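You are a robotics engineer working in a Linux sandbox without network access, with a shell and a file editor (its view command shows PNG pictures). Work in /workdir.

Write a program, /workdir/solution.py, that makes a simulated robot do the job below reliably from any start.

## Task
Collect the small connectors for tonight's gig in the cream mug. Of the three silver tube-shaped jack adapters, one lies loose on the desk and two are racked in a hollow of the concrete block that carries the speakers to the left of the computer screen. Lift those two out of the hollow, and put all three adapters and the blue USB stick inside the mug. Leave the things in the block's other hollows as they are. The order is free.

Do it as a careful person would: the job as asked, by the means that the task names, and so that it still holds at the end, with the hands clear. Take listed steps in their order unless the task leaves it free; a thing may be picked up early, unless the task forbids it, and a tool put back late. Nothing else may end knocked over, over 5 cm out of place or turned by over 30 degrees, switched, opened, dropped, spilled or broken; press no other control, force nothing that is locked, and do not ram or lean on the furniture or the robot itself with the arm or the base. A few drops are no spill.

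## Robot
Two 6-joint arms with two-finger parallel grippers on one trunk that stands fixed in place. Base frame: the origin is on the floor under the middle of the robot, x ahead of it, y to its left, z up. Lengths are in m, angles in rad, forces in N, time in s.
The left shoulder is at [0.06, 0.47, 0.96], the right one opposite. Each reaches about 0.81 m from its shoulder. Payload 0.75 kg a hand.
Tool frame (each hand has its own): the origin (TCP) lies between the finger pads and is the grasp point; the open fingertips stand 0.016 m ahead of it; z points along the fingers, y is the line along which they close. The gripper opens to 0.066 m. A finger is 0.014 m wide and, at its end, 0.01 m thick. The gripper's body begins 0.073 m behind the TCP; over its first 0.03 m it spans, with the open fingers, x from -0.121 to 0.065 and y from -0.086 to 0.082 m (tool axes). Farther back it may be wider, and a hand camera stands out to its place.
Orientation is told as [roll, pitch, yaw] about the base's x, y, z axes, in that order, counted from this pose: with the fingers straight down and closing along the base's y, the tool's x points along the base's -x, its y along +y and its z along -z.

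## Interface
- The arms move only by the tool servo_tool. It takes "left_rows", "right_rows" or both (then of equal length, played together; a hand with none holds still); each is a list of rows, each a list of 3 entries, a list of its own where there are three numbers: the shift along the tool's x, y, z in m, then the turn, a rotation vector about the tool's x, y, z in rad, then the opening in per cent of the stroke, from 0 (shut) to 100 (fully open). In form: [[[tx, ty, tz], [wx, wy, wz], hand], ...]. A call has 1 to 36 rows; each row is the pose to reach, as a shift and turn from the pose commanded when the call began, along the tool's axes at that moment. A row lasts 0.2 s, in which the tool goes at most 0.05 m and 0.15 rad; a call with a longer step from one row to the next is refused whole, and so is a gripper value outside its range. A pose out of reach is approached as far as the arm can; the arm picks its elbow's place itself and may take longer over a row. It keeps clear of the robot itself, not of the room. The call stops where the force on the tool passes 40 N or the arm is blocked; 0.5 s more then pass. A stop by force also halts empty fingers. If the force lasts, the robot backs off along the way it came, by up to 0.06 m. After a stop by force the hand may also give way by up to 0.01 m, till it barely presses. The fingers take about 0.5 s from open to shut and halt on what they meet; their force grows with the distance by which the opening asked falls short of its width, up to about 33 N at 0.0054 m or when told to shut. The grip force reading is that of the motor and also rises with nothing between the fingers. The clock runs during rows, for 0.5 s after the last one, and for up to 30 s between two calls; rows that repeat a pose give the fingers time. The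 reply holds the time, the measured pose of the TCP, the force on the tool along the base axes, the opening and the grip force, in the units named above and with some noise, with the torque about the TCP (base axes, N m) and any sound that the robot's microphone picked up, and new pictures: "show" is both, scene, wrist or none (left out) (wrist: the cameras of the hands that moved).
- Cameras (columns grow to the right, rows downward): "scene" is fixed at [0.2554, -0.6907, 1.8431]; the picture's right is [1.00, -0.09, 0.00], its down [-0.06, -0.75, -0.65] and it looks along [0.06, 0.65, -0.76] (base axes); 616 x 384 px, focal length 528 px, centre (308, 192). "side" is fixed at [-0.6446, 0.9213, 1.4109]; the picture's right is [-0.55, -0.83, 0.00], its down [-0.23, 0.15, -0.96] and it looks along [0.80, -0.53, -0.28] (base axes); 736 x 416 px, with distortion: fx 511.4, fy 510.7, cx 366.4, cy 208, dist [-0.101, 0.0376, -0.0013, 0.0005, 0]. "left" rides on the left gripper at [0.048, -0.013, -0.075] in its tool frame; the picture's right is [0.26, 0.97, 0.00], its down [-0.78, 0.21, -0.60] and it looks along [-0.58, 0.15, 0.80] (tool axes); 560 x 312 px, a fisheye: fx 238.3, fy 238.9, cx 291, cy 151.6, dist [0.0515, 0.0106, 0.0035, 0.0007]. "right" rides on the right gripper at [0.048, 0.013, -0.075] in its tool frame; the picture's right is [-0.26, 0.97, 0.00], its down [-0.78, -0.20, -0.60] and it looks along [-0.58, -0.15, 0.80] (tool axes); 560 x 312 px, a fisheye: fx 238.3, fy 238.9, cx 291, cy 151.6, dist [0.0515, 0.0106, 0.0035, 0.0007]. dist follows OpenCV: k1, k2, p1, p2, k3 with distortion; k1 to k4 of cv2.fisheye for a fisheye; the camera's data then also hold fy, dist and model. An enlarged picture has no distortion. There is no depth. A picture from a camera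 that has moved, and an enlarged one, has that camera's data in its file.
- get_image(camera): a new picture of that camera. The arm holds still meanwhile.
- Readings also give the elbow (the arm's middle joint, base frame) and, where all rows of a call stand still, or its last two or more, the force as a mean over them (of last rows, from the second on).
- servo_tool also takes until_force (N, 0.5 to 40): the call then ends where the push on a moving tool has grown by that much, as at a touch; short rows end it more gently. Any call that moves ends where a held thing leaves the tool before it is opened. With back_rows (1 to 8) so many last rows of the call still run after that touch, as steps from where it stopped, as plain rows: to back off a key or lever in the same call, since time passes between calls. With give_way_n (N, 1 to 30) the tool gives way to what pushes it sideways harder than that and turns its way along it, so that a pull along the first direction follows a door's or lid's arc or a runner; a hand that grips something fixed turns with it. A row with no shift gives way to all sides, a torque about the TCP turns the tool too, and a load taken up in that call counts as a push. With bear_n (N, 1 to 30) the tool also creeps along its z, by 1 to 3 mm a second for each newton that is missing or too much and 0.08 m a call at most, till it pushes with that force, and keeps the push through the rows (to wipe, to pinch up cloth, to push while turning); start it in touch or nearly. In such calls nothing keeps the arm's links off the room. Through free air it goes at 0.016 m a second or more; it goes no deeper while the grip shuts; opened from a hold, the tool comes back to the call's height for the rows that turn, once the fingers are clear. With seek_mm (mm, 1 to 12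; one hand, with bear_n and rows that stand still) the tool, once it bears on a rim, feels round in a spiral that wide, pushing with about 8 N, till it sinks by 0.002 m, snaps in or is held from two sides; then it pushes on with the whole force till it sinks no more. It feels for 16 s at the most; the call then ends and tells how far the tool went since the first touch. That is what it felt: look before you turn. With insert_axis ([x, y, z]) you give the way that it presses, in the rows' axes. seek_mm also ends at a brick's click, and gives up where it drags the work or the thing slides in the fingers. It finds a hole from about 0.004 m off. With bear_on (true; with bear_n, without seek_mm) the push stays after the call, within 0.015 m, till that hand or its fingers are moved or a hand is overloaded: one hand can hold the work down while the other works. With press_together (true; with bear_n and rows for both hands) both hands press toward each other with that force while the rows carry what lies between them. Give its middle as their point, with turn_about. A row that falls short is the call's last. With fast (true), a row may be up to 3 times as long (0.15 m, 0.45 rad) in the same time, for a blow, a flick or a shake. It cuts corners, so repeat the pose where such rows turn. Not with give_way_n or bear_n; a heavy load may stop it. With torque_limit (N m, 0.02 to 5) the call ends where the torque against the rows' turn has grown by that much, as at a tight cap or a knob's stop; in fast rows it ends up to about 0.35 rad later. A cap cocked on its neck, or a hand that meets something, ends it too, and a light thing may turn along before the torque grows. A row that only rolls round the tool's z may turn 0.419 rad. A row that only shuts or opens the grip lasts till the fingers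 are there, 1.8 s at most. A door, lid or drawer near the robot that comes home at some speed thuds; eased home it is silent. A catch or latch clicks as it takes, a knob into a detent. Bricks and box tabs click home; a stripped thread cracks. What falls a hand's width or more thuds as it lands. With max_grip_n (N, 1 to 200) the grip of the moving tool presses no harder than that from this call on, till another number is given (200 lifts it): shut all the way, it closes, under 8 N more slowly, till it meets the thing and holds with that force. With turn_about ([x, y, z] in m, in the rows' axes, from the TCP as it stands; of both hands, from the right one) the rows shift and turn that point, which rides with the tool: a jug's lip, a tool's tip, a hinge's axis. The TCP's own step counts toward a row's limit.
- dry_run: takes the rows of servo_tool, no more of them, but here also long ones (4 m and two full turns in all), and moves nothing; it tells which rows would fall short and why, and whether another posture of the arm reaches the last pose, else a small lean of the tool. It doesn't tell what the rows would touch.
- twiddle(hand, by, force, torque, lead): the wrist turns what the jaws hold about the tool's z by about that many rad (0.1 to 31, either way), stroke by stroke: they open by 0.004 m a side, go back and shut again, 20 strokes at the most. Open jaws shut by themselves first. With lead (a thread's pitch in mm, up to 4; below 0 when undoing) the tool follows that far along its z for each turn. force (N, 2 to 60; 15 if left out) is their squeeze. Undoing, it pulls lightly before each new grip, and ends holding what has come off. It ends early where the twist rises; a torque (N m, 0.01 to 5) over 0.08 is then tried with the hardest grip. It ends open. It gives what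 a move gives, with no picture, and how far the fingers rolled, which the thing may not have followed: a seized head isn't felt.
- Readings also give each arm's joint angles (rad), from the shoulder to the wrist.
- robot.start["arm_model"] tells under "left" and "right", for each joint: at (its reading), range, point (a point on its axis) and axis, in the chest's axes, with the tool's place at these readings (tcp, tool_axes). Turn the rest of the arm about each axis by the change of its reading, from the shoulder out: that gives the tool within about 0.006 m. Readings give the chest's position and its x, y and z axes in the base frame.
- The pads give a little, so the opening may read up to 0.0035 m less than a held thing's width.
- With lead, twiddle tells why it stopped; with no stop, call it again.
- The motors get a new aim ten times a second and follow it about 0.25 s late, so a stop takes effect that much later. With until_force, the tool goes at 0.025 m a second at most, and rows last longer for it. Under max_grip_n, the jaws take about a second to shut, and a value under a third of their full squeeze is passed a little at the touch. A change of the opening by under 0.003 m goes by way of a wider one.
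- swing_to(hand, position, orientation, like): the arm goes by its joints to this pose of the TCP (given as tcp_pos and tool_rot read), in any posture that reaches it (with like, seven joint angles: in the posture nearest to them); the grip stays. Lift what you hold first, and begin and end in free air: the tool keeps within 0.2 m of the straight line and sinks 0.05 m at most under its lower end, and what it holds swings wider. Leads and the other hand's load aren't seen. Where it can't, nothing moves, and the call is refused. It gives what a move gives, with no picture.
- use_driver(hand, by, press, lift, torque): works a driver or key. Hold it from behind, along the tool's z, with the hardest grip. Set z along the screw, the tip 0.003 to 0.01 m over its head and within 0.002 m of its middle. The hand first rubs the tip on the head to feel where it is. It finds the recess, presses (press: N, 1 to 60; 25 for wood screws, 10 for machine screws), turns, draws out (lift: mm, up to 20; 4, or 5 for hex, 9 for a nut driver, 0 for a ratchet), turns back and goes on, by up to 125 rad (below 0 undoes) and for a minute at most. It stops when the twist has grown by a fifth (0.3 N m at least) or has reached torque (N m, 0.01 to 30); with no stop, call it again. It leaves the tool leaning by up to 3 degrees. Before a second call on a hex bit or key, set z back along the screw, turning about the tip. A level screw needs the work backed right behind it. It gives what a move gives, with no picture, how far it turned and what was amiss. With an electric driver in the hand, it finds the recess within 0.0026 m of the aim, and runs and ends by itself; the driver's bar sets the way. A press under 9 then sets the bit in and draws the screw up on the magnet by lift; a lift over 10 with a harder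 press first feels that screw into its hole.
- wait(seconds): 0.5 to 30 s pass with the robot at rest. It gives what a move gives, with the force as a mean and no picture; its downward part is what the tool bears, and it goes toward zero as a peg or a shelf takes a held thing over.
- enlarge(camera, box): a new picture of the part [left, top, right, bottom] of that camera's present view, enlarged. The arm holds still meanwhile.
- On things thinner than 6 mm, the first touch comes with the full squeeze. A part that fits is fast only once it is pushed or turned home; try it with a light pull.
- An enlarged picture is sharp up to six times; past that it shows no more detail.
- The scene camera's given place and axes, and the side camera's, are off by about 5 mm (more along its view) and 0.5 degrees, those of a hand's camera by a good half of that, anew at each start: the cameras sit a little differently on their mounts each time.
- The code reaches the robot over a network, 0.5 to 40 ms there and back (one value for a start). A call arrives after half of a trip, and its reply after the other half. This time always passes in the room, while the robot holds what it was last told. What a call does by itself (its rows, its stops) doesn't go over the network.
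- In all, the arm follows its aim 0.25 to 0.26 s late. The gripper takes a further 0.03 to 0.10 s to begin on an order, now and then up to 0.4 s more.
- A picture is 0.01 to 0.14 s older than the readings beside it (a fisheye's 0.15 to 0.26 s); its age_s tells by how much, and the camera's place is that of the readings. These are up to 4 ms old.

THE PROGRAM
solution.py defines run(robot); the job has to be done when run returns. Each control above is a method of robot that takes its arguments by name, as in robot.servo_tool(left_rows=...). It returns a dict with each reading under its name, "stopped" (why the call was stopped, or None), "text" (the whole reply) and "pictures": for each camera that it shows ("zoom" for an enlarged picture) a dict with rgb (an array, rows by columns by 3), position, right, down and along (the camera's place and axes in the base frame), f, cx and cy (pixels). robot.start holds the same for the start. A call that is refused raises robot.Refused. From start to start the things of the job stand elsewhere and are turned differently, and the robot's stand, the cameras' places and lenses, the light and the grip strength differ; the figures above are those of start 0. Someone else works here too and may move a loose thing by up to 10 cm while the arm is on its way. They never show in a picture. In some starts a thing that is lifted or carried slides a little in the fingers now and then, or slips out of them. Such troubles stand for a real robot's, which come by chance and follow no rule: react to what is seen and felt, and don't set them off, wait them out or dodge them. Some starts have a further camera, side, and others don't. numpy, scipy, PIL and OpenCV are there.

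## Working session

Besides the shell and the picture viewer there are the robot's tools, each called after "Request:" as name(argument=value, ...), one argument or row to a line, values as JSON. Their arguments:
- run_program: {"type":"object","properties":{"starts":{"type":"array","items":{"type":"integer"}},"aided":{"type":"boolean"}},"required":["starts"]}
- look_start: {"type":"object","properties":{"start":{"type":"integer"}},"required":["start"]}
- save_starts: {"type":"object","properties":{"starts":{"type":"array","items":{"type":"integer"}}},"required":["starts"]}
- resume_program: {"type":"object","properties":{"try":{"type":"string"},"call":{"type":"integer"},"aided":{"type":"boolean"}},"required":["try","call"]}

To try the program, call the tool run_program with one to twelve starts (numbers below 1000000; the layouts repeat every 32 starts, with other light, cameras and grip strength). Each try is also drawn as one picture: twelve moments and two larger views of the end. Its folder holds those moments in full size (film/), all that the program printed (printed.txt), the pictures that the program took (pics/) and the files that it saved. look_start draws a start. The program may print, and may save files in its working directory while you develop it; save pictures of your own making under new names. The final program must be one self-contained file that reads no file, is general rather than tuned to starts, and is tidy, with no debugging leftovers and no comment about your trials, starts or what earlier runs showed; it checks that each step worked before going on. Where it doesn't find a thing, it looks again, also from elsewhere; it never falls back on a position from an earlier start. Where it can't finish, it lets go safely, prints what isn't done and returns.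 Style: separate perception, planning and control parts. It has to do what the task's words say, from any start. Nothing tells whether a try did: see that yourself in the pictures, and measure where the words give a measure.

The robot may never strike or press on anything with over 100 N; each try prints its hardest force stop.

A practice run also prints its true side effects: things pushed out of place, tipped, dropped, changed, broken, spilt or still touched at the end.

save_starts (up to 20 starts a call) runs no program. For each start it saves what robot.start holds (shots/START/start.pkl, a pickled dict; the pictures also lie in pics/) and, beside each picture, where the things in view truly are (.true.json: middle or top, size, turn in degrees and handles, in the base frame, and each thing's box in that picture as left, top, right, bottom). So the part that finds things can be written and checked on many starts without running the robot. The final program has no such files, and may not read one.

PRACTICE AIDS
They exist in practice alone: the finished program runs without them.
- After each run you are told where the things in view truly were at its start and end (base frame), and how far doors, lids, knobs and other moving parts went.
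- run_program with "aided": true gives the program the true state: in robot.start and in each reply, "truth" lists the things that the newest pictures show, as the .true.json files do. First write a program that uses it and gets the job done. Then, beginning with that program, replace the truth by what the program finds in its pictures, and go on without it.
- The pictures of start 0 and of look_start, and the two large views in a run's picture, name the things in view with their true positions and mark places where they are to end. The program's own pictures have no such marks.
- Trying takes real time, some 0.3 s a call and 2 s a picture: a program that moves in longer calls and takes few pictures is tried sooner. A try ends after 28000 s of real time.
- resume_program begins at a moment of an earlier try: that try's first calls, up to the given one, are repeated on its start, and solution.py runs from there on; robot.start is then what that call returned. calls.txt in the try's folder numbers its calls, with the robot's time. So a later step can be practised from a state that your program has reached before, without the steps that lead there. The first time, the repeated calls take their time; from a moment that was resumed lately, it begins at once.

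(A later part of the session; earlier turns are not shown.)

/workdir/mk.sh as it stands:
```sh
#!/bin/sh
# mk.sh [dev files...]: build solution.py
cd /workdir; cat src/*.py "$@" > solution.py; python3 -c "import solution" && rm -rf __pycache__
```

Request:
resume_program(
  try="081_start385",
  call=153,
  aided=true,
)

```text
start 385: the program ran to its end; ended at 831 s after 266 calls; force stops 0; side effects: none; picture: runs/084_start385/film.png
truly, at the start (base frame, m): jack adapter middle [0.692, 0.283, 1.0], turned -58.0 degrees; mug middle [0.464, 0.033, 0.847], turned -85.0 degrees; jack adapter middle [0.714, 0.25, 1.0], turned -60.0 degrees; jack adapter middle [0.524, 0.13, 0.806], turned -90.0 degrees; usb stick middle [0.596, 0.07, 0.804], turned -90.0 degrees; piano e 2 key middle [0.442, -0.096, 0.73], turned to -0.0 degrees (shut 0.0, open 3.0); piano f 2 key middle [0.441, -0.119, 0.73], turned to -0.0 degrees (shut 0.0, open 3.0); piano d 2 key middle [0.443, -0.072, 0.731], turned to -0.0 degrees (shut 0.0, open 3.0); piano g 2 key middle [0.442, -0.142, 0.73], turned to -0.0 degrees (shut 0.0, open 3.0); piano c 2 key middle [0.442, -0.048, 0.73], turned to -0.0 degrees (shut 0.0, open 3.0); piano a 2 key middle [0.442, -0.167, 0.73], turned to -0.0 degrees (shut 0.0, open 3.0); ctrl key middle [0.49, -0.289, 0.807], slid to -0.0 (shut 0.0, open 0.002); floor lamp switch middle [0.635, 0.93, 0.991], turned to 24.0 degrees (shut 0.0, open 24.0); piano b 2 key middle [0.441, -0.19, 0.73], turned to -0.0 degrees (shut 0.0, open 3.0); piano c 3 key middle [0.442, -0.213, 0.73], turned to -0.0 degrees (shut 0.0, open 3.0); fn key middle [0.489, -0.313, 0.807], slid to -0.0 (shut 0.0, open 0.002)
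truly, at the end (base frame, m): jack adapter middle [0.47, 0.047, 0.812], turned 80.0 degrees; mug middle [0.466, 0.033, 0.847], turned -88.0 degrees; jack adapter middle [0.464, 0.034, 0.812], turned 92.0 degrees; jack adapter middle [0.479, 0.047, 0.816], turned -36.0 degrees; usb stick middle [0.474, 0.06, 0.82], turned 48.0 degrees; recorder power button middle [0.606, 0.314, 0.875], slid to -0.0 (shut 0.0, open 0.002); recorder new button middle [0.61, 0.296, 0.875], slid to -0.0 (shut 0.0, open 0.002); recorder check button middle [0.614, 0.278, 0.875], slid to -0.0 (shut 0.0, open 0.002); recorder play button middle [0.618, 0.26, 0.875], slid to -0.0 (shut 0.0, open 0.002); recorder record button middle [0.622, 0.242, 0.875], slid to -0.0 (shut 0.0, open 0.002); portable recorder middle [0.638, 0.283, 0.848], turned -78.0 degrees; pocket tuner middle [0.761, 0.176, 1.013], turned -59.0 degrees; left key middle [0.483, -0.561, 0.807], slid to -0.0 (shut 0.0, open 0.002); down key middle [0.482, -0.58, 0.807], slid to -0.0 (shut 0.0, open 0.002); ctrl key middle [0.484, -0.529, 0.807], slid to -0.0 (shut 0.0, open 0.002); right key middle [0.482, -0.599, 0.807], slid to -0.0 (shut 0.0, open 0.002)
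truly, parts that move: piano e 2 key turns from 0 (shut) to 3 (open) degrees: -0 at the start, -0 to -0 on the way, -0 at the end; piano f 2 key turns from 0 (shut) to 3 (open) degrees: -0 at the start, -0 to -0 on the way, -0 at the end; piano d 2 key turns from 0 (shut) to 3 (open) degrees: -0 at the start, -0 to -0 on the way, -0 at the end; piano g 2 key turns from 0 (shut) to 3 (open) degrees: -0 at the start, -0 to -0 on the way, -0 at the end; piano c 2 key turns from 0 (shut) to 3 (open) degrees: -0 at the start, -0 to -0 on the way, -0 at the end; piano a 2 key turns from 0 (shut) to 3 (open) degrees: -0 at the start, -0 to -0 on the way, -0 at the end; ctrl key slides from 0 (shut) to 2 (open) mm: -0 at the start, -0 to -0 on the way, -0 at the end; floor lamp switch turns from 0 (shut) to 24 (open) degrees: 24 at the start, 24 to 24 on the way, 24 at the end
Setback: the fingers did not get round the jack adapter
A jack adapter is in the mug.
A USB stick is in the mug.
All four connectors are in the mug.
calls 266 pics 68 cpu 141
```

```bash
cd /workdir; grep -n -B16 -A22 "EXC" runs/084_start385/trace.txt | cut -c1-170 | head -70; ./mk.sh; cp solution.py tmp/solution_c18.py; rm -rf tmp/src_c18; cp -r src tmp/src_c18; python -m pyflakes solution.py 2>&1 | head; awk 'length>120' solution.py
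```

```text
31-56   find_connectors p22 0.32[606.2 185.1 805.9] h20 1.6s
32-56   find_again p22 0.50[602.  184.4 805.9] h21 0.6s
33-56   plan_desk_grasp p22 h180 d125 l-4 tip [ 9.9 -0.   0.1] op 30 gap 10 0.5s
34-59   find_again p23 0.67[612.6 178.9 807.2] h20 0.8s
35-59   find_mug p23 (array([472.5,  50.9, 804.8]), 0.87) 0.5s
36-59   plan_desk_grasp p23 h180 d125 l0 tip [11.1 -0.  -1.6] op 22 gap 6 1.5s
37-61   find_again p24 0.70[612.3 177.1 807.2] h19 0.8s
38-61   find_mug p24 (array([473.2,  49.7, 804.3]), 0.93) 0.5s
39-65   find_again p25 0.68[611.6 175.7 807.2] h17 0.5s
40-68   find_again p26 0.65[611.6 175.  807.2] h18 0.6s
41-76   touch_down p26 800.7 F [-15.  10.   7.]
42-77   find_again p27 0.58[610.7 173.3 806.4] h20 0.5s
43-86   touch_down p27 800.5 F [-20.  13.  12.]
44-87   find_again p28 0.55[611.1 172.2 806.2] h22 0.6s
45-93   touch_down p28 800.5 F [-11.   7.   7.]
46-94   find_again p29 0.57[610.8 171.9 806.1] h21 0.6s
47:96 EXC in fetch_loose Setback('the fingers did not get round the jack adapter')
48-97 fetch_loose jack adapter
49-97 search jack adapter
50-100   find_mug p30 (array([466.1,  54.9, 801.6]), 0.77) 0.4s
51-100   find_connectors p30 0.65[601.6 189.4 810. ] h20 0.49[465.1  39.4 810. ] h0 0.29[415.6 -56.6 810. ] h-90 0.19[ 612.1 -100.1  810. ] h90 3.4s
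52-101   find_connectors p31 0.38[596.6 186.4 810. ] h20 1.6s
53-101   find_again p31 0.45[595.9 187.8 810. ] h23 0.6s
54-104   find_mug p32 (array([473. ,  50.7, 797.5]), 0.83) 0.5s
55-104   find_connectors p32 0.46[674.2 313.7 808.6] h-80 0.46[605.2 184.7 808.6] h20 3.5s
56-105   find_connectors p33 0.28[602.2 182.7 808.6] h20 1.5s
57-105   find_again p33 0.51[601.5 186.9 808.6] h21 0.5s
58-108   find_mug p34 (array([467.5,  61.6, 799.4]), 0.68) 0.5s
59-108   find_connectors p34 0.48[398.8  39.7 806.6] h-80 0.18[584.8 192.7 806.6] h-170 3.4s
60-111   find_mug p35 (array([465.9,  47. , 802.4]), 0.64) 0.5s
61-111   find_connectors p35  3.5s
62-114   find_mug p36 (array([453. ,  60.9, 800.2]), 0.75) 0.5s
63-114   find_connectors p36 0.68[492.8   8.2 809. ] h170 0.54[539.3  11.2 809. ] h20 0.41[ 618.8 -122.3  809. ] h90 0.36[363.8  26.2 809. ] h180 3.5s
64-117   find_mug p37 (array([476.8,  62.7, 796.2]), 0.68) 0.5s
65-117   find_connectors p37 0.16[546.3 368.2 807.9] h170 3.5s
66-120   find_mug p38 (array([469. ,  51.4, 799.5]), 0.66) 0.5s
67-120   find_connectors p38 0.46[606.7 186.1 805.9] h20 0.22[705.7 181.6 805.9] h-80 3.5s
68-121   find_connectors p39 0.31[605.7 185.1 805.9] h20 1.1s
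69-121   find_again p39 0.50[602.2 184.4 805.9] h21 0.4s
python3.13: No module named pyflakes
```

Request:
run_program(
  starts=[386,387,388,389,390,391,392,393,394,395,396,397],
)

```text
start 386: the program ran to its end; ended at 502 s after 260 calls; force stops 0; side effects: none; picture: runs/085_start386/film.png
truly, at the start (base frame, m): jack adapter middle [0.642, 0.333, 1.0], turned -58.0 degrees; mug middle [0.426, 0.073, 0.847], turned 24.0 degrees; jack adapter middle [0.664, 0.3, 1.0], turned -60.0 degrees; jack adapter middle [0.474, 0.18, 0.806], turned -90.0 degrees; usb stick middle [0.546, 0.12, 0.804], turned -90.0 degrees; piano f 2 key middle [0.391, -0.069, 0.73], turned to -0.0 degrees (shut 0.0, open 3.0); piano e 2 key middle [0.392, -0.046, 0.73], turned to -0.0 degrees (shut 0.0, open 3.0); piano g 2 key middle [0.392, -0.092, 0.73], turned to -0.0 degrees (shut 0.0, open 3.0); piano d 2 key middle [0.393, -0.022, 0.731], turned to -0.0 degrees (shut 0.0, open 3.0); piano a 2 key middle [0.392, -0.117, 0.73], turned to -0.0 degrees (shut 0.0, open 3.0); piano c 2 key middle [0.392, 0.002, 0.73], turned to -0.0 degrees (shut 0.0, open 3.0); shift key middle [0.458, -0.249, 0.809], slid to -0.0 (shut 0.0, open 0.002); piano b 2 key middle [0.391, -0.14, 0.73], turned to -0.0 degrees (shut 0.0, open 3.0); floor lamp switch middle [0.585, 0.98, 0.991], turned to 24.0 degrees (shut 0.0, open 24.0); piano c 3 key middle [0.392, -0.163, 0.73], turned to -0.0 degrees (shut 0.0, open 3.0); caps key middle [0.476, -0.245, 0.81], slid to -0.0 (shut 0.0, open 0.002)
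truly, at the end (base frame, m): jack adapter middle [0.427, 0.058, 0.815], turned 144.0 degrees; mug middle [0.426, 0.073, 0.847], turned 24.0 degrees; jack adapter middle [0.418, 0.067, 0.812], turned -82.0 degrees; jack adapter middle [0.415, 0.076, 0.818], turned 78.0 degrees; usb stick middle [0.41, 0.064, 0.825], turned 24.0 degrees; recorder play button middle [0.568, 0.31, 0.875], slid to -0.0 (shut 0.0, open 0.002); recorder record button middle [0.572, 0.292, 0.875], slid to -0.0 (shut 0.0, open 0.002); recorder check button middle [0.564, 0.328, 0.875], slid to -0.0 (shut 0.0, open 0.002); recorder new button middle [0.56, 0.346, 0.875], slid to -0.0 (shut 0.0, open 0.002); recorder power button middle [0.556, 0.364, 0.875], slid to -0.0 (shut 0.0, open 0.002); portable recorder middle [0.588, 0.333, 0.848], turned -78.0 degrees; pocket tuner middle [0.711, 0.226, 1.013], turned -59.0 degrees; right key middle [0.432, -0.549, 0.807], slid to -0.0 (shut 0.0, open 0.002); pad 0 key middle [0.431, -0.581, 0.807], slid to -0.0 (shut 0.0, open 0.002); down key middle [0.432, -0.53, 0.807], slid to -0.0 (shut 0.0, open 0.002); left key middle [0.433, -0.511, 0.807], slid to -0.0 (shut 0.0, open 0.002)
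truly, parts that move: piano f 2 key turns from 0 (shut) to 3 (open) degrees: -0 at the start, -0 to -0 on the way, -0 at the end; piano e 2 key turns from 0 (shut) to 3 (open) degrees: -0 at the start, -0 to -0 on the way, -0 at the end; piano g 2 key turns from 0 (shut) to 3 (open) degrees: -0 at the start, -0 to -0 on the way, -0 at the end; piano d 2 key turns from 0 (shut) to 3 (open) degrees: -0 at the start, -0 to -0 on the way, -0 at the end; piano a 2 key turns from 0 (shut) to 3 (open) degrees: -0 at the start, -0 to -0 on the way, -0 at the end; piano c 2 key turns from 0 (shut) to 3 (open) degrees: -0 at the start, -0 to -0 on the way, -0 at the end; shift key slides from 0 (shut) to 2 (open) mm: -0 at the start, -0 to -0 on the way, -0 at the end; piano b 2 key turns from 0 (shut) to 3 (open) degrees: -0 at the start, -0 to -0 on the way, -0 at the end
A jack adapter is in the mug.
A jack adapter is in the mug.
A jack adapter is in the mug.
Setback: the USB stick has slipped out of the fingers
A USB stick is in the mug.
All four connectors are in the mug.

start 387: the program ran to its end; ended at 1001 s after 512 calls; force stops 0; side effects: wooden shim was pushed out of place; picture: runs/085_start387/film.png
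truly, at the start (base frame, m): jack adapter middle [0.642, 0.283, 1.0], turned -58.0 degrees; mug middle [0.461, -0.057, 0.847], turned 33.0 degrees; jack adapter middle [0.664, 0.25, 1.0], turned -60.0 degrees; jack adapter middle [0.474, 0.13, 0.806], turned -90.0 degrees; usb stick middle [0.546, 0.07, 0.804], turned -90.0 degrees; ctrl key middle [0.44, -0.289, 0.807], slid to -0.0 (shut 0.0, open 0.002); fn key middle [0.439, -0.313, 0.807], slid to -0.0 (shut 0.0, open 0.002); shift key middle [0.458, -0.299, 0.809], slid to -0.0 (shut 0.0, open 0.002); caps key middle [0.476, -0.295, 0.81], slid to -0.0 (shut 0.0, open 0.002); alt key middle [0.439, -0.336, 0.807], slid to -0.0 (shut 0.0, open 0.002); z key middle [0.457, -0.329, 0.809], slid to -0.0 (shut 0.0, open 0.002); tab key middle [0.494, -0.293, 0.812], slid to -0.0 (shut 0.0, open 0.002); a key middle [0.475, -0.321, 0.81], slid to -0.0 (shut 0.0, open 0.002); tick key middle [0.512, -0.289, 0.814], slid to -0.0 (shut 0.0, open 0.002); q key middle [0.493, -0.316, 0.812], slid to -0.0 (shut 0.0, open 0.002); interface mute button middle [0.574, -0.165, 0.836], slid to -0.0 (shut 0.0, open 0.002)
truly, at the end (base frame, m): jack adapter middle [0.417, 0.191, 0.806], turned 149.0 degrees; mug middle [0.461, -0.057, 0.847], turned 33.0 degrees; jack adapter middle [0.453, -0.066, 0.813], turned 68.0 degrees; jack adapter middle [0.445, -0.077, 0.831], turned 16.0 degrees; usb stick middle [0.546, 0.07, 0.804], turned -90.0 degrees; wooden shim middle [0.367, 0.269, 0.801], turned -38.0 degrees; recorder power button middle [0.556, 0.314, 0.875], slid to -0.0 (shut 0.0, open 0.002); recorder new button middle [0.56, 0.296, 0.875], slid to -0.0 (shut 0.0, open 0.002); recorder check button middle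 [0.564, 0.278, 0.875], slid to -0.0 (shut 0.0, open 0.002); recorder play button middle [0.568, 0.26, 0.875], slid to -0.0 (shut 0.0, open 0.002); recorder record button middle [0.572, 0.242, 0.875], slid to -0.0 (shut 0.0, open 0.002); portable recorder middle [0.588, 0.283, 0.848], turned -78.0 degrees; pocket tuner middle [0.711, 0.176, 1.013], turned -59.0 degrees; left key middle [0.433, -0.561, 0.807], slid to -0.0 (shut 0.0, open 0.002); down key middle [0.432, -0.58, 0.807], slid to -0.0 (shut 0.0, open 0.002); ctrl key middle [0.433, -0.529, 0.807], slid to -0.0 (shut 0.0, open 0.002)
truly, parts that move: ctrl key slides from 0 (shut) to 2 (open) mm: -0 at the start, -0 to -0 on the way, -0 at the end; fn key slides from 0 (shut) to 2 (open) mm: -0 at the start, -0 to -0 on the way, -0 at the end; shift key slides from 0 (shut) to 2 (open) mm: -0 at the start, -0 to -0 on the way, -0 at the end; caps key slides from 0 (shut) to 2 (open) mm: -0 at the start, -0 to -0 on the way, -0 at the end; alt key slides from 0 (shut) to 2 (open) mm: -0 at the start, -0 to -0 on the way, -0 at the end; z key slides from 0 (shut) to 2 (open) mm: -0 at the start, -0 to -0 on the way, -0 at the end; tab key slides from 0 (shut) to 2 (open) mm: -0 at the start, -0 to -0 on the way, -0 at the end; a key slides from 0 (shut) to 2 (open) mm: -0 at the start, -0 to -0 on the way, -0 at the end
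A jack adapter is in the mug.
Setback: the fingers did not get the shim
Setback: the shim is not where it was
Setback: the shim is not where it was
Setback: the shim is not where it was
Setback: the shim is not where it was
Setback: the shim is not where it was
Setback: the jack adapter has slipped out of the fingers
A jack adapter is in the mug.
Setback: the mug is not where it was
Setback: the mug is not where it was
Setback: the mug is not where it was
Setback: the mug is not where it was
Setback: the mug is not where it was
Not seen to go into the mug: 1 x jack adapter, 1 x USB stick.
The wooden shim was not seen back on the shelf.

start 388: the program ran to its end; ended at 451 s after 240 calls; force stops 0; side effects: none; picture: runs/085_start388/film.png
truly, at the start (base frame, m): jack adapter middle [0.642, 0.283, 1.0], turned -58.0 degrees; mug middle [0.446, 0.039, 0.847], turned 91.0 degrees; jack adapter middle [0.664, 0.25, 1.0], turned -60.0 degrees; jack adapter middle [0.474, 0.13, 0.806], turned -90.0 degrees; usb stick middle [0.546, 0.07, 0.804], turned -90.0 degrees; floor lamp switch middle [0.585, 0.93, 0.991], turned to 24.0 degrees (shut 0.0, open 24.0); ctrl key middle [0.44, -0.289, 0.807], slid to -0.0 (shut 0.0, open 0.002); fn key middle [0.439, -0.313, 0.807], slid to -0.0 (shut 0.0, open 0.002); shift key middle [0.458, -0.299, 0.809], slid to -0.0 (shut 0.0, open 0.002); piano f 2 key middle [0.391, -0.119, 0.73], turned to -0.0 degrees (shut 0.0, open 3.0); piano g 2 key middle [0.392, -0.142, 0.73], turned to -0.0 degrees (shut 0.0, open 3.0); piano e 2 key middle [0.392, -0.096, 0.73], turned to -0.0 degrees (shut 0.0, open 3.0); piano a 2 key middle [0.392, -0.167, 0.73], turned to -0.0 degrees (shut 0.0, open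 3.0); piano b 2 key middle [0.391, -0.19, 0.73], turned to -0.0 degrees (shut 0.0, open 3.0); piano d 2 key middle [0.393, -0.072, 0.731], turned to -0.0 degrees (shut 0.0, open 3.0); caps key middle [0.476, -0.295, 0.81], slid to -0.0 (shut 0.0, open 0.002)
truly, at the end (base frame, m): jack adapter middle [0.45, 0.029, 0.812], turned 21.0 degrees; mug middle [0.446, 0.038, 0.847], turned 89.0 degrees; jack adapter middle [0.446, 0.01, 0.813], turned -128.0 degrees; jack adapter middle [0.469, 0.006, 0.831], turned 124.0 degrees; usb stick middle [0.442, 0.024, 0.822], turned -119.0 degrees; recorder new button middle [0.56, 0.296, 0.875], slid to -0.0 (shut 0.0, open 0.002); recorder power button middle [0.556, 0.314, 0.875], slid to -0.0 (shut 0.0, open 0.002); recorder check button middle [0.564, 0.278, 0.875], slid to -0.0 (shut 0.0, open 0.002); recorder play button middle [0.568, 0.26, 0.875], slid to -0.0 (shut 0.0, open 0.002); recorder record button middle [0.572, 0.242, 0.875], slid to -0.0 (shut 0.0, open 0.002); portable recorder middle [0.588, 0.283, 0.848], turned -78.0 degrees; pocket tuner middle [0.711, 0.176, 1.013], turned -59.0 degrees; left key middle [0.433, -0.561, 0.807], slid to -0.0 (shut 0.0, open 0.002); ctrl key middle [0.434, -0.529, 0.807], slid to -0.0 (shut 0.0, open 0.002); down key middle [0.432, -0.58, 0.807], slid to -0.0 (shut 0.0, open 0.002); right key middle [0.432, -0.599, 0.807], slid to -0.0 (shut 0.0, open 0.002)
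truly, parts that move: floor lamp switch turns from 0 (shut) to 24 (open) degrees: 24 at the start, 24 to 24 on the way, 24 at the end; ctrl key slides from 0 (shut) to 2 (open) mm: -0 at the start, -0 to -0 on the way, -0 at the end; fn key slides from 0 (shut) to 2 (open) mm: -0 at the start, -0 to -0 on the way, -0 at the end; shift key slides from 0 (shut) to 2 (open) mm: -0 at the start, -0 to -0 on the way, -0 at the end; piano f 2 key turns from 0 (shut) to 3 (open) degrees: -0 at the start, -0 to -0 on the way, -0 at the end; piano g 2 key turns from 0 (shut) to 3 (open) degrees: -0 at the start, -0 to -0 on the way, -0 at the end; piano e 2 key turns from 0 (shut) to 3 (open) degrees: -0 at the start, -0 to -0 on the way, -0 at the end; piano a 2 key turns from 0 (shut) to 3 (open) degrees: -0 at the start, -0 to -0 on the way, -0 at the end
A jack adapter is in the mug.
A jack adapter is in the mug.
A jack adapter is in the mug.
A USB stick is in the mug.
All four connectors are in the mug.

start 389: the program ran to its end; ended at 395 s after 206 calls; force stops 0; side effects: none; picture: runs/085_start389/film.png
truly, at the start (base frame, m): jack adapter middle [0.592, 0.333, 1.0], turned -58.0 degrees; mug middle [0.397, -0.054, 0.847], turned -154.0 degrees; jack adapter middle [0.614, 0.3, 1.0], turned -60.0 degrees; jack adapter middle [0.424, 0.18, 0.806], turned -90.0 degrees; usb stick middle [0.496, 0.12, 0.804], turned -90.0 degrees; ctrl key middle [0.39, -0.239, 0.807], slid to -0.0 (shut 0.0, open 0.002); shift key middle [0.408, -0.249, 0.809], slid to -0.0 (shut 0.0, open 0.002); fn key middle [0.389, -0.263, 0.807], slid to -0.0 (shut 0.0, open 0.002); caps key middle [0.426, -0.245, 0.81], slid to -0.0 (shut 0.0, open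 0.002); z key middle [0.407, -0.279, 0.809], slid to -0.0 (shut 0.0, open 0.002); alt key middle [0.389, -0.286, 0.807], slid to -0.0 (shut 0.0, open 0.002); a key middle [0.425, -0.271, 0.81], slid to -0.0 (shut 0.0, open 0.002); tab key middle [0.444, -0.243, 0.812], slid to -0.0 (shut 0.0, open 0.002); q key middle [0.444, -0.266, 0.812], slid to -0.0 (shut 0.0, open 0.002); x key middle [0.406, -0.298, 0.809], slid to -0.0 (shut 0.0, open 0.002); s key middle [0.425, -0.289, 0.81], slid to -0.0 (shut 0.0, open 0.002)
truly, at the end (base frame, m): jack adapter middle [0.407, -0.04, 0.813], turned -142.0 degrees; mug middle [0.397, -0.054, 0.847], turned -154.0 degrees; jack adapter middle [0.423, -0.04, 0.812], turned 38.0 degrees; jack adapter middle [0.399, -0.053, 0.813], turned 33.0 degrees; usb stick middle [0.426, -0.049, 0.821], turned -20.0 degrees; recorder record button middle [0.522, 0.292, 0.875], slid to -0.0 (shut 0.0, open 0.002); recorder play button middle [0.518, 0.31, 0.875], slid to -0.0 (shut 0.0, open 0.002); recorder check button middle [0.514, 0.328, 0.875], slid to -0.0 (shut 0.0, open 0.002); recorder new button middle [0.51, 0.346, 0.875], slid to -0.0 (shut 0.0, open 0.002); recorder power button middle [0.506, 0.364, 0.875], slid to -0.0 (shut 0.0, open 0.002); portable recorder middle [0.538, 0.333, 0.848], turned -78.0 degrees; pocket tuner middle [0.661, 0.226, 1.013], turned -59.0 degrees; right key middle [0.382, -0.549, 0.807], slid to -0.0 (shut 0.0, open 0.002); pad 0 key middle [0.381, -0.581, 0.807], slid to -0.0 (shut 0.0, open 0.002); down key middle [0.382, -0.53, 0.807], slid to -0.0 (shut 0.0, open 0.002); left key middle [0.383, -0.511, 0.807], slid to -0.0 (shut 0.0, open 0.002)
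truly, parts that move: ctrl key slides from 0 (shut) to 2 (open) mm: -0 at the start, -0 to -0 on the way, -0 at the end; shift key slides from 0 (shut) to 2 (open) mm: -0 at the start, -0 to -0 on the way, -0 at the end; fn key slides from 0 (shut) to 2 (open) mm: -0 at the start, -0 to -0 on the way, -0 at the end; caps key slides from 0 (shut) to 2 (open) mm: -0 at the start, -0 to -0 on the way, -0 at the end; z key slides from 0 (shut) to 2 (open) mm: -0 at the start, -0 to -0 on the way, -0 at the end; alt key slides from 0 (shut) to 2 (open) mm: -0 at the start, -0 to -0 on the way, -0 at the end; a key slides from 0 (shut) to 2 (open) mm: -0 at the start, -0 to -0 on the way, -0 at the end; tab key slides from 0 (shut) to 2 (open) mm: -0 at the start, -0 to -0 on the way, -0 at the end
A jack adapter is in the mug.
A jack adapter is in the mug.
Setback: the mug is not where it was
A jack adapter is in the mug.
A USB stick is in the mug.
All four connectors are in the mug.

start 390: the program ran to its end; ended at 433 s after 246 calls; force stops 0; side effects: none; picture: runs/085_start390/film.png
truly, at the start (base frame, m): jack adapter middle [0.692, 0.283, 1.0], turned -58.0 degrees; mug middle [0.488, -0.03, 0.847], turned 132.0 degrees; jack adapter middle [0.714, 0.25, 1.0], turned -60.0 degrees; jack adapter middle [0.524, 0.13, 0.806], turned -90.0 degrees; usb stick middle [0.596, 0.07, 0.804], turned -90.0 degrees; floor lamp switch middle [0.635, 0.93, 0.991], turned to 24.0 degrees (shut 0.0, open 24.0); ctrl key middle [0.49, -0.289, 0.807], slid to -0.0 (shut 0.0, open 0.002); piano f 2 key middle [0.441, -0.119, 0.73], turned to -0.0 degrees (shut 0.0, open 3.0); piano e 2 key middle [0.442, -0.097, 0.73], turned to -0.0 degrees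 (shut 0.0, open 3.0); piano g 2 key middle [0.442, -0.143, 0.73], turned to -0.0 degrees (shut 0.0, open 3.0); piano d 2 key middle [0.443, -0.072, 0.731], turned to -0.0 degrees (shut 0.0, open 3.0); piano a 2 key middle [0.442, -0.167, 0.73], turned to -0.0 degrees (shut 0.0, open 3.0); piano c 2 key middle [0.442, -0.048, 0.73], turned to -0.0 degrees (shut 0.0, open 3.0); fn key middle [0.489, -0.313, 0.807], slid to -0.0 (shut 0.0, open 0.002); piano b 2 key middle [0.441, -0.191, 0.73], turned to -0.0 degrees (shut 0.0, open 3.0); shift key middle [0.508, -0.299, 0.809], slid to -0.0 (shut 0.0, open 0.002)
truly, at the end (base frame, m): mug middle [0.488, -0.03, 0.847], turned 132.0 degrees; jack adapter middle [0.502, -0.03, 0.812], turned -100.0 degrees; jack adapter middle [0.517, -0.047, 0.815], turned 166.0 degrees; usb stick middle [0.505, -0.051, 0.832], turned 33.0 degrees; recorder power button middle [0.606, 0.314, 0.875], slid to -0.0 (shut 0.0, open 0.002); recorder new button middle [0.61, 0.296, 0.875], slid to -0.0 (shut 0.0, open 0.002); recorder check button middle [0.614, 0.278, 0.875], slid to -0.0 (shut 0.0, open 0.002); recorder play button middle [0.618, 0.26, 0.875], slid to -0.0 (shut 0.0, open 0.002); recorder record button middle [0.622, 0.242, 0.875], slid to -0.0 (shut 0.0, open 0.002); portable recorder middle [0.638, 0.283, 0.848], turned -78.0 degrees; pocket tuner middle [0.761, 0.176, 1.013], turned -59.0 degrees; left key middle [0.483, -0.561, 0.807], slid to -0.0 (shut 0.0, open 0.002); down key middle [0.482, -0.58, 0.807], slid to -0.0 (shut 0.0, open 0.002); ctrl key middle [0.483, -0.529, 0.807], slid to -0.0 (shut 0.0, open 0.002)
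truly, parts that move: floor lamp switch turns from 0 (shut) to 24 (open) degrees: 24 at the start, 24 to 24 on the way, 24 at the end; ctrl key slides from 0 (shut) to 2 (open) mm: -0 at the start, -0 to -0 on the way, -0 at the end; piano f 2 key turns from 0 (shut) to 3 (open) degrees: -0 at the start, -0 to -0 on the way, -0 at the end; piano e 2 key turns from 0 (shut) to 3 (open) degrees: -0 at the start, -0 to -0 on the way, -0 at the end; piano g 2 key turns from 0 (shut) to 3 (open) degrees: -0 at the start, -0 to -0 on the way, -0 at the end; piano d 2 key turns from 0 (shut) to 3 (open) degrees: -0 at the start, -0 to -0 on the way, -0 at the end; piano a 2 key turns from 0 (shut) to 3 (open) degrees: -0 at the start, -0 to -0 on the way, -0 at the end; piano c 2 key turns from 0 (shut) to 3 (open) degrees: -0 at the start, -0 to -0 on the way, -0 at the end
A jack adapter is in the mug.
A jack adapter is in the mug.
A jack adapter is in the mug.
A USB stick is in the mug.
All four connectors are in the mug.

start 391: the program ran to its end; ended at 404 s after 209 calls; force stops 0; side effects: none; picture: runs/085_start391/film.png
truly, at the start (base frame, m): jack adapter middle [0.642, 0.283, 1.0], turned -58.0 degrees; mug middle [0.4, -0.062, 0.847], turned 56.0 degrees; jack adapter middle [0.664, 0.25, 1.0], turned -60.0 degrees; jack adapter middle [0.474, 0.13, 0.806], turned -90.0 degrees; usb stick middle [0.546, 0.07, 0.804], turned -90.0 degrees; ctrl key middle [0.44, -0.289, 0.807], slid to -0.0 (shut 0.0, open 0.002); fn key middle [0.439, -0.313, 0.807], slid to -0.0 (shut 0.0, open 0.002); shift key middle [0.458, -0.299, 0.809], slid to -0.0 (shut 0.0, open 0.002); alt key middle [0.439, -0.336, 0.807], slid to -0.0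 (shut 0.0, open 0.002); z key middle [0.457, -0.329, 0.809], slid to -0.0 (shut 0.0, open 0.002); caps key middle [0.476, -0.295, 0.81], slid to -0.0 (shut 0.0, open 0.002); a key middle [0.475, -0.321, 0.81], slid to -0.0 (shut 0.0, open 0.002); x key middle [0.456, -0.348, 0.809], slid to -0.0 (shut 0.0, open 0.002); s key middle [0.475, -0.339, 0.81], slid to -0.0 (shut 0.0, open 0.002); tab key middle [0.494, -0.293, 0.812], slid to -0.0 (shut 0.0, open 0.002); q key middle [0.493, -0.316, 0.812], slid to -0.0 (shut 0.0, open 0.002)
truly, at the end (base frame, m): jack adapter middle [0.408, -0.078, 0.815], turned -173.0 degrees; mug middle [0.4, -0.062, 0.847], turned 56.0 degrees; jack adapter middle [0.39, -0.069, 0.812], turned -118.0 degrees; jack adapter middle [0.391, -0.079, 0.816], turned 156.0 degrees; usb stick middle [0.397, -0.078, 0.826], turned 11.0 degrees; recorder new button middle [0.56, 0.296, 0.875], slid to -0.0 (shut 0.0, open 0.002); recorder power button middle [0.556, 0.314, 0.875], slid to -0.0 (shut 0.0, open 0.002); recorder check button middle [0.564, 0.278, 0.875], slid to -0.0 (shut 0.0, open 0.002); recorder play button middle [0.568, 0.26, 0.875], slid to -0.0 (shut 0.0, open 0.002); recorder record button middle [0.572, 0.242, 0.875], slid to -0.0 (shut 0.0, open 0.002); portable recorder middle [0.588, 0.283, 0.848], turned -78.0 degrees; pocket tuner middle [0.711, 0.176, 1.013], turned -59.0 degrees; left key middle [0.433, -0.561, 0.807], slid to -0.0 (shut 0.0, open 0.002); down key middle [0.432, -0.58, 0.807], slid to -0.0 (shut 0.0, open 0.002); ctrl key middle [0.433, -0.529, 0.807], slid to -0.0 (shut 0.0, open 0.002); right key middle [0.432, -0.599, 0.807], slid to -0.0 (shut 0.0, open 0.002)
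truly, parts that move: ctrl key slides from 0 (shut) to 2 (open) mm: -0 at the start, -0 to -0 on the way, -0 at the end; fn key slides from 0 (shut) to 2 (open) mm: -0 at the start, -0 to -0 on the way, -0 at the end; shift key slides from 0 (shut) to 2 (open) mm: -0 at the start, -0 to -0 on the way, -0 at the end; alt key slides from 0 (shut) to 2 (open) mm: -0 at the start, -0 to -0 on the way, -0 at the end; z key slides from 0 (shut) to 2 (open) mm: -0 at the start, -0 to -0 on the way, -0 at the end; caps key slides from 0 (shut) to 2 (open) mm: -0 at the start, -0 to -0 on the way, -0 at the end; a key slides from 0 (shut) to 2 (open) mm: -0 at the start, -0 to -0 on the way, -0 at the end; x key slides from 0 (shut) to 2 (open) mm: -0 at the start, -0 to -0 on the way, -0 at the end
A jack adapter is in the mug.
A jack adapter is in the mug.
A jack adapter is in the mug.
A USB stick is in the mug.
All four connectors are in the mug.

start 392: the program ran to its end; ended at 382 s after 206 calls; force stops 0; side effects: none; picture: runs/085_start392/film.png
truly, at the start (base frame, m): jack adapter middle [0.592, 0.233, 1.0], turned -58.0 degrees; mug middle [0.343, 0.056, 0.847], turned 88.0 degrees; jack adapter middle [0.614, 0.2, 1.0], turned -60.0 degrees; jack adapter middle [0.424, 0.08, 0.806], turned -90.0 degrees; usb stick middle [0.496, 0.02, 0.804], turned -90.0 degrees; space bar middle [0.387, -0.456, 0.807], slid to -0.0 (shut 0.0, open 0.002); n key middle [0.404, -0.472, 0.809], slid to -0.0 (shut 0.0, open 0.002); b key middle [0.405, -0.454, 0.809], slid to -0.0 (shut 0.0, open 0.002); m key middle [0.404, -0.491, 0.809], slid to -0.0 (shut 0.0, open 0.002); alt key middle [0.385, -0.525, 0.807], slid to -0.0 (shut 0.0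, open 0.002); v key middle [0.405, -0.435, 0.809], slid to -0.0 (shut 0.0, open 0.002); comma key middle [0.404, -0.51, 0.809], slid to -0.0 (shut 0.0, open 0.002); c key middle [0.406, -0.417, 0.809], slid to -0.0 (shut 0.0, open 0.002); h key middle [0.423, -0.464, 0.81], slid to -0.0 (shut 0.0, open 0.002); j key middle [0.422, -0.482, 0.81], slid to -0.0 (shut 0.0, open 0.002); dot key middle [0.403, -0.528, 0.809], slid to -0.0 (shut 0.0, open 0.002)
truly, at the end (base frame, m): jack adapter middle [0.377, -0.018, 0.813], turned 39.0 degrees; mug middle [0.364, -0.01, 0.847], turned 83.0 degrees; jack adapter middle [0.354, -0.025, 0.812], turned -134.0 degrees; jack adapter middle [0.378, -0.018, 0.83], turned -48.0 degrees; usb stick middle [0.354, -0.043, 0.816], turned -105.0 degrees; recorder power button middle [0.506, 0.264, 0.875], slid to -0.0 (shut 0.0, open 0.002); recorder new button middle [0.51, 0.246, 0.875], slid to -0.0 (shut 0.0, open 0.002); recorder check button middle [0.514, 0.228, 0.875], slid to -0.0 (shut 0.0, open 0.002); recorder play button middle [0.518, 0.21, 0.875], slid to -0.0 (shut 0.0, open 0.002); recorder record button middle [0.522, 0.192, 0.875], slid to -0.0 (shut 0.0, open 0.002); portable recorder middle [0.538, 0.233, 0.848], turned -78.0 degrees; pocket tuner middle [0.661, 0.126, 1.013], turned -59.0 degrees; menu key middle [0.384, -0.549, 0.807], slid to -0.0 (shut 0.0, open 0.002); ctrl key middle [0.384, -0.579, 0.807], slid to -0.0 (shut 0.0, open 0.002); alt key middle [0.385, -0.525, 0.807], slid to -0.0 (shut 0.0, open 0.002); left key middle [0.383, -0.611, 0.807], slid to -0.0 (shut 0.0, open 0.002)
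truly, parts that move: space bar slides from 0 (shut) to 2 (open) mm: -0 at the start, -0 to -0 on the way, -0 at the end; n key slides from 0 (shut) to 2 (open) mm: -0 at the start, -0 to -0 on the way, -0 at the end; b key slides from 0 (shut) to 2 (open) mm: -0 at the start, -0 to -0 on the way, -0 at the end; m key slides from 0 (shut) to 2 (open) mm: -0 at the start, -0 to -0 on the way, -0 at the end; alt key slides from 0 (shut) to 2 (open) mm: -0 at the start, -0 to -0 on the way, -0 at the end; v key slides from 0 (shut) to 2 (open) mm: -0 at the start, -0 to -0 on the way, -0 at the end; comma key slides from 0 (shut) to 2 (open) mm: -0 at the start, -0 to -0 on the way, -0 at the end; c key slides from 0 (shut) to 2 (open) mm: -0 at the start, -0 to -0 on the way, -0 at the end
A jack adapter is in the mug.
A jack adapter is in the mug.
A jack adapter is in the mug.
A USB stick is in the mug.
All four connectors are in the mug.

start 393: the program ran to its end; ended at 452 s after 256 calls; force stops 0; side effects: none; picture: runs/085_start393/film.png
truly, at the start (base frame, m): jack adapter middle [0.692, 0.333, 1.0], turned -58.0 degrees; mug middle [0.485, 0.039, 0.847], turned -140.0 degrees; jack adapter middle [0.714, 0.3, 1.0], turned -60.0 degrees; jack adapter middle [0.524, 0.18, 0.806], turned -90.0 degrees; usb stick middle [0.596, 0.12, 0.804], turned -90.0 degrees; ctrl key middle [0.49, -0.239, 0.807], slid to -0.0 (shut 0.0, open 0.002); piano f 2 key middle [0.441, -0.069, 0.73], turned to -0.0 degrees (shut 0.0, open 3.0); piano g 2 key middle [0.442, -0.093, 0.73], turned to -0.0 degrees (shut 0.0, open 3.0); piano a 2 key middle [0.442, -0.117, 0.73], turned to -0.0 degrees (shut 0.0, open 3.0); piano e 2 key middle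 [0.442, -0.047, 0.73], turned to -0.0 degrees (shut 0.0, open 3.0); fn key middle [0.489, -0.263, 0.807], slid to -0.0 (shut 0.0, open 0.002); piano b 2 key middle [0.441, -0.141, 0.73], turned to -0.0 degrees (shut 0.0, open 3.0); piano d 2 key middle [0.443, -0.022, 0.731], turned to -0.0 degrees (shut 0.0, open 3.0); shift key middle [0.508, -0.249, 0.809], slid to -0.0 (shut 0.0, open 0.002); piano c 3 key middle [0.442, -0.163, 0.73], turned to -0.0 degrees (shut 0.0, open 3.0); piano c 2 key middle [0.442, 0.002, 0.73], turned to -0.0 degrees (shut 0.0, open 3.0)
truly, at the end (base frame, m): jack adapter middle [0.494, 0.056, 0.812], turned 139.0 degrees; mug middle [0.485, 0.039, 0.847], turned -140.0 degrees; jack adapter middle [0.504, 0.043, 0.812], turned 147.0 degrees; jack adapter middle [0.513, 0.057, 0.816], turned 13.0 degrees; usb stick middle [0.506, 0.048, 0.823], turned -98.0 degrees; recorder check button middle [0.614, 0.328, 0.875], slid to -0.0 (shut 0.0, open 0.002); recorder play button middle [0.618, 0.31, 0.875], slid to -0.0 (shut 0.0, open 0.002); recorder new button middle [0.61, 0.346, 0.875], slid to -0.0 (shut 0.0, open 0.002); recorder record button middle [0.622, 0.292, 0.875], slid to -0.0 (shut 0.0, open 0.002); recorder power button middle [0.606, 0.364, 0.875], slid to -0.0 (shut 0.0, open 0.002); portable recorder middle [0.638, 0.333, 0.848], turned -78.0 degrees; pocket tuner middle [0.761, 0.226, 1.013], turned -59.0 degrees; piano c 2 key middle [0.442, 0.002, 0.73], turned to -0.0 degrees (shut 0.0, open 3.0); right key middle [0.482, -0.549, 0.807], slid to -0.0 (shut 0.0, open 0.002); down key middle [0.482, -0.53, 0.807], slid to -0.0 (shut 0.0, open 0.002); pad 0 key middle [0.481, -0.581, 0.807], slid to -0.0 (shut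 0.0, open 0.002)
truly, parts that move: ctrl key slides from 0 (shut) to 2 (open) mm: -0 at the start, -0 to -0 on the way, -0 at the end; piano f 2 key turns from 0 (shut) to 3 (open) degrees: -0 at the start, -0 to -0 on the way, -0 at the end; piano g 2 key turns from 0 (shut) to 3 (open) degrees: -0 at the start, -0 to -0 on the way, -0 at the end; piano a 2 key turns from 0 (shut) to 3 (open) degrees: -0 at the start, -0 to -0 on the way, -0 at the end; piano e 2 key turns from 0 (shut) to 3 (open) degrees: -0 at the start, -0 to -0 on the way, -0 at the end; fn key slides from 0 (shut) to 2 (open) mm: -0 at the start, -0 to -0 on the way, -0 at the end; piano b 2 key turns from 0 (shut) to 3 (open) degrees: -0 at the start, -0 to -0 on the way, -0 at the end; piano d 2 key turns from 0 (shut) to 3 (open) degrees: -0 at the start, -0 to -0 on the way, -0 at the end
A jack adapter is in the mug.
A jack adapter is in the mug.
A jack adapter is in the mug.
A USB stick is in the mug.
All four connectors are in the mug.

start 394: the program ran to its end; ended at 762 s after 431 calls; force stops 0; side effects: none; picture: runs/085_start394/film.png
truly, at the start (base frame, m): jack adapter middle [0.642, 0.283, 1.0], turned -58.0 degrees; mug middle [0.428, 0.01, 0.847], turned -62.0 degrees; jack adapter middle [0.664, 0.25, 1.0], turned -60.0 degrees; jack adapter middle [0.474, 0.13, 0.806], turned -90.0 degrees; usb stick middle [0.546, 0.07, 0.804], turned -90.0 degrees; floor lamp switch middle [0.585, 0.93, 0.991], turned to 24.0 degrees (shut 0.0, open 24.0); ctrl key middle [0.44, -0.289, 0.807], slid to -0.0 (shut 0.0, open 0.002); piano f 2 key middle [0.391, -0.119, 0.73], turned to -0.0 degrees (shut 0.0, open 3.0); piano e 2 key middle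 [0.392, -0.096, 0.73], turned to -0.0 degrees (shut 0.0, open 3.0); piano g 2 key middle [0.392, -0.142, 0.73], turned to -0.0 degrees (shut 0.0, open 3.0); piano d 2 key middle [0.393, -0.072, 0.731], turned to -0.0 degrees (shut 0.0, open 3.0); piano a 2 key middle [0.392, -0.167, 0.73], turned to -0.0 degrees (shut 0.0, open 3.0); piano c 2 key middle [0.392, -0.048, 0.73], turned to -0.0 degrees (shut 0.0, open 3.0); piano b 2 key middle [0.391, -0.19, 0.73], turned to -0.0 degrees (shut 0.0, open 3.0); shift key middle [0.458, -0.299, 0.809], slid to -0.0 (shut 0.0, open 0.002); piano c 3 key middle [0.392, -0.213, 0.73], turned to -0.0 degrees (shut 0.0, open 3.0)
truly, at the end (base frame, m): jack adapter middle [0.422, 0.011, 0.813], turned -86.0 degrees; mug middle [0.428, 0.01, 0.847], turned -61.0 degrees; jack adapter middle [0.429, 0.038, 0.812], turned 36.0 degrees; jack adapter middle [0.412, 0.022, 0.812], turned 88.0 degrees; usb stick middle [0.422, 0.027, 0.818], turned -121.0 degrees; recorder new button middle [0.56, 0.296, 0.875], slid to -0.0 (shut 0.0, open 0.002); recorder power button middle [0.556, 0.314, 0.875], slid to -0.0 (shut 0.0, open 0.002); recorder check button middle [0.564, 0.278, 0.875], slid to -0.0 (shut 0.0, open 0.002); recorder play button middle [0.568, 0.26, 0.875], slid to -0.0 (shut 0.0, open 0.002); recorder record button middle [0.572, 0.242, 0.875], slid to -0.0 (shut 0.0, open 0.002); portable recorder middle [0.588, 0.283, 0.848], turned -78.0 degrees; pocket tuner middle [0.711, 0.176, 1.013], turned -59.0 degrees; left key middle [0.433, -0.561, 0.807], slid to -0.0 (shut 0.0, open 0.002); down key middle [0.432, -0.58, 0.807], slid to -0.0 (shut 0.0, open 0.002); ctrl key middle [0.434, -0.529, 0.807], slid to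 -0.0 (shut 0.0, open 0.002); right key middle [0.432, -0.599, 0.807], slid to -0.0 (shut 0.0, open 0.002)
truly, parts that move: floor lamp switch turns from 0 (shut) to 24 (open) degrees: 24 at the start, 24 to 24 on the way, 24 at the end; ctrl key slides from 0 (shut) to 2 (open) mm: -0 at the start, -0 to -0 on the way, -0 at the end; piano f 2 key turns from 0 (shut) to 3 (open) degrees: -0 at the start, -0 to -0 on the way, -0 at the end; piano e 2 key turns from 0 (shut) to 3 (open) degrees: -0 at the start, -0 to -0 on the way, -0 at the end; piano g 2 key turns from 0 (shut) to 3 (open) degrees: -0 at the start, -0 to -0 on the way, -0 at the end; piano d 2 key turns from 0 (shut) to 3 (open) degrees: -0 at the start, -0 to -0 on the way, -0 at the end; piano a 2 key turns from 0 (shut) to 3 (open) degrees: -0 at the start, -0 to -0 on the way, -0 at the end; piano c 2 key turns from 0 (shut) to 3 (open) degrees: -0 at the start, -0 to -0 on the way, -0 at the end
A jack adapter is in the mug.
A jack adapter is in the mug.
A jack adapter is in the mug.
A USB stick is in the mug.
All four connectors are in the mug.

start 395: the program ran to its end; ended at 370 s after 200 calls; force stops 0; side effects: none; picture: runs/085_start395/film.png
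truly, at the start (base frame, m): jack adapter middle [0.592, 0.283, 1.0], turned -58.0 degrees; mug middle [0.386, -0.008, 0.847], turned 15.0 degrees; jack adapter middle [0.614, 0.25, 1.0], turned -60.0 degrees; jack adapter middle [0.424, 0.13, 0.806], turned -90.0 degrees; usb stick middle [0.496, 0.07, 0.804], turned -90.0 degrees; floor lamp switch middle [0.535, 0.93, 0.991], turned to 24.0 degrees (shut 0.0, open 24.0); ctrl key middle [0.39, -0.289, 0.807], slid to -0.0 (shut 0.0, open 0.002); shift key middle [0.408, -0.299, 0.809], slid to -0.0 (shut 0.0, open 0.002); interface link button middle [0.525, -0.129, 0.836], slid to -0.0 (shut 0.0, open 0.002); interface mute button middle [0.525, -0.164, 0.836], slid to -0.0 (shut 0.0, open 0.002); caps key middle [0.426, -0.295, 0.81], slid to -0.0 (shut 0.0, open 0.002); piano f 2 key middle [0.341, -0.119, 0.73], turned to -0.0 degrees (shut 0.0, open 3.0); piano g 2 key middle [0.342, -0.142, 0.73], turned to -0.0 degrees (shut 0.0, open 3.0); piano e 2 key middle [0.342, -0.096, 0.73], turned to -0.0 degrees (shut 0.0, open 3.0); piano a 2 key middle [0.342, -0.167, 0.73], turned to -0.0 degrees (shut 0.0, open 3.0); piano d 2 key middle [0.343, -0.072, 0.731], turned to -0.0 degrees (shut 0.0, open 3.0)
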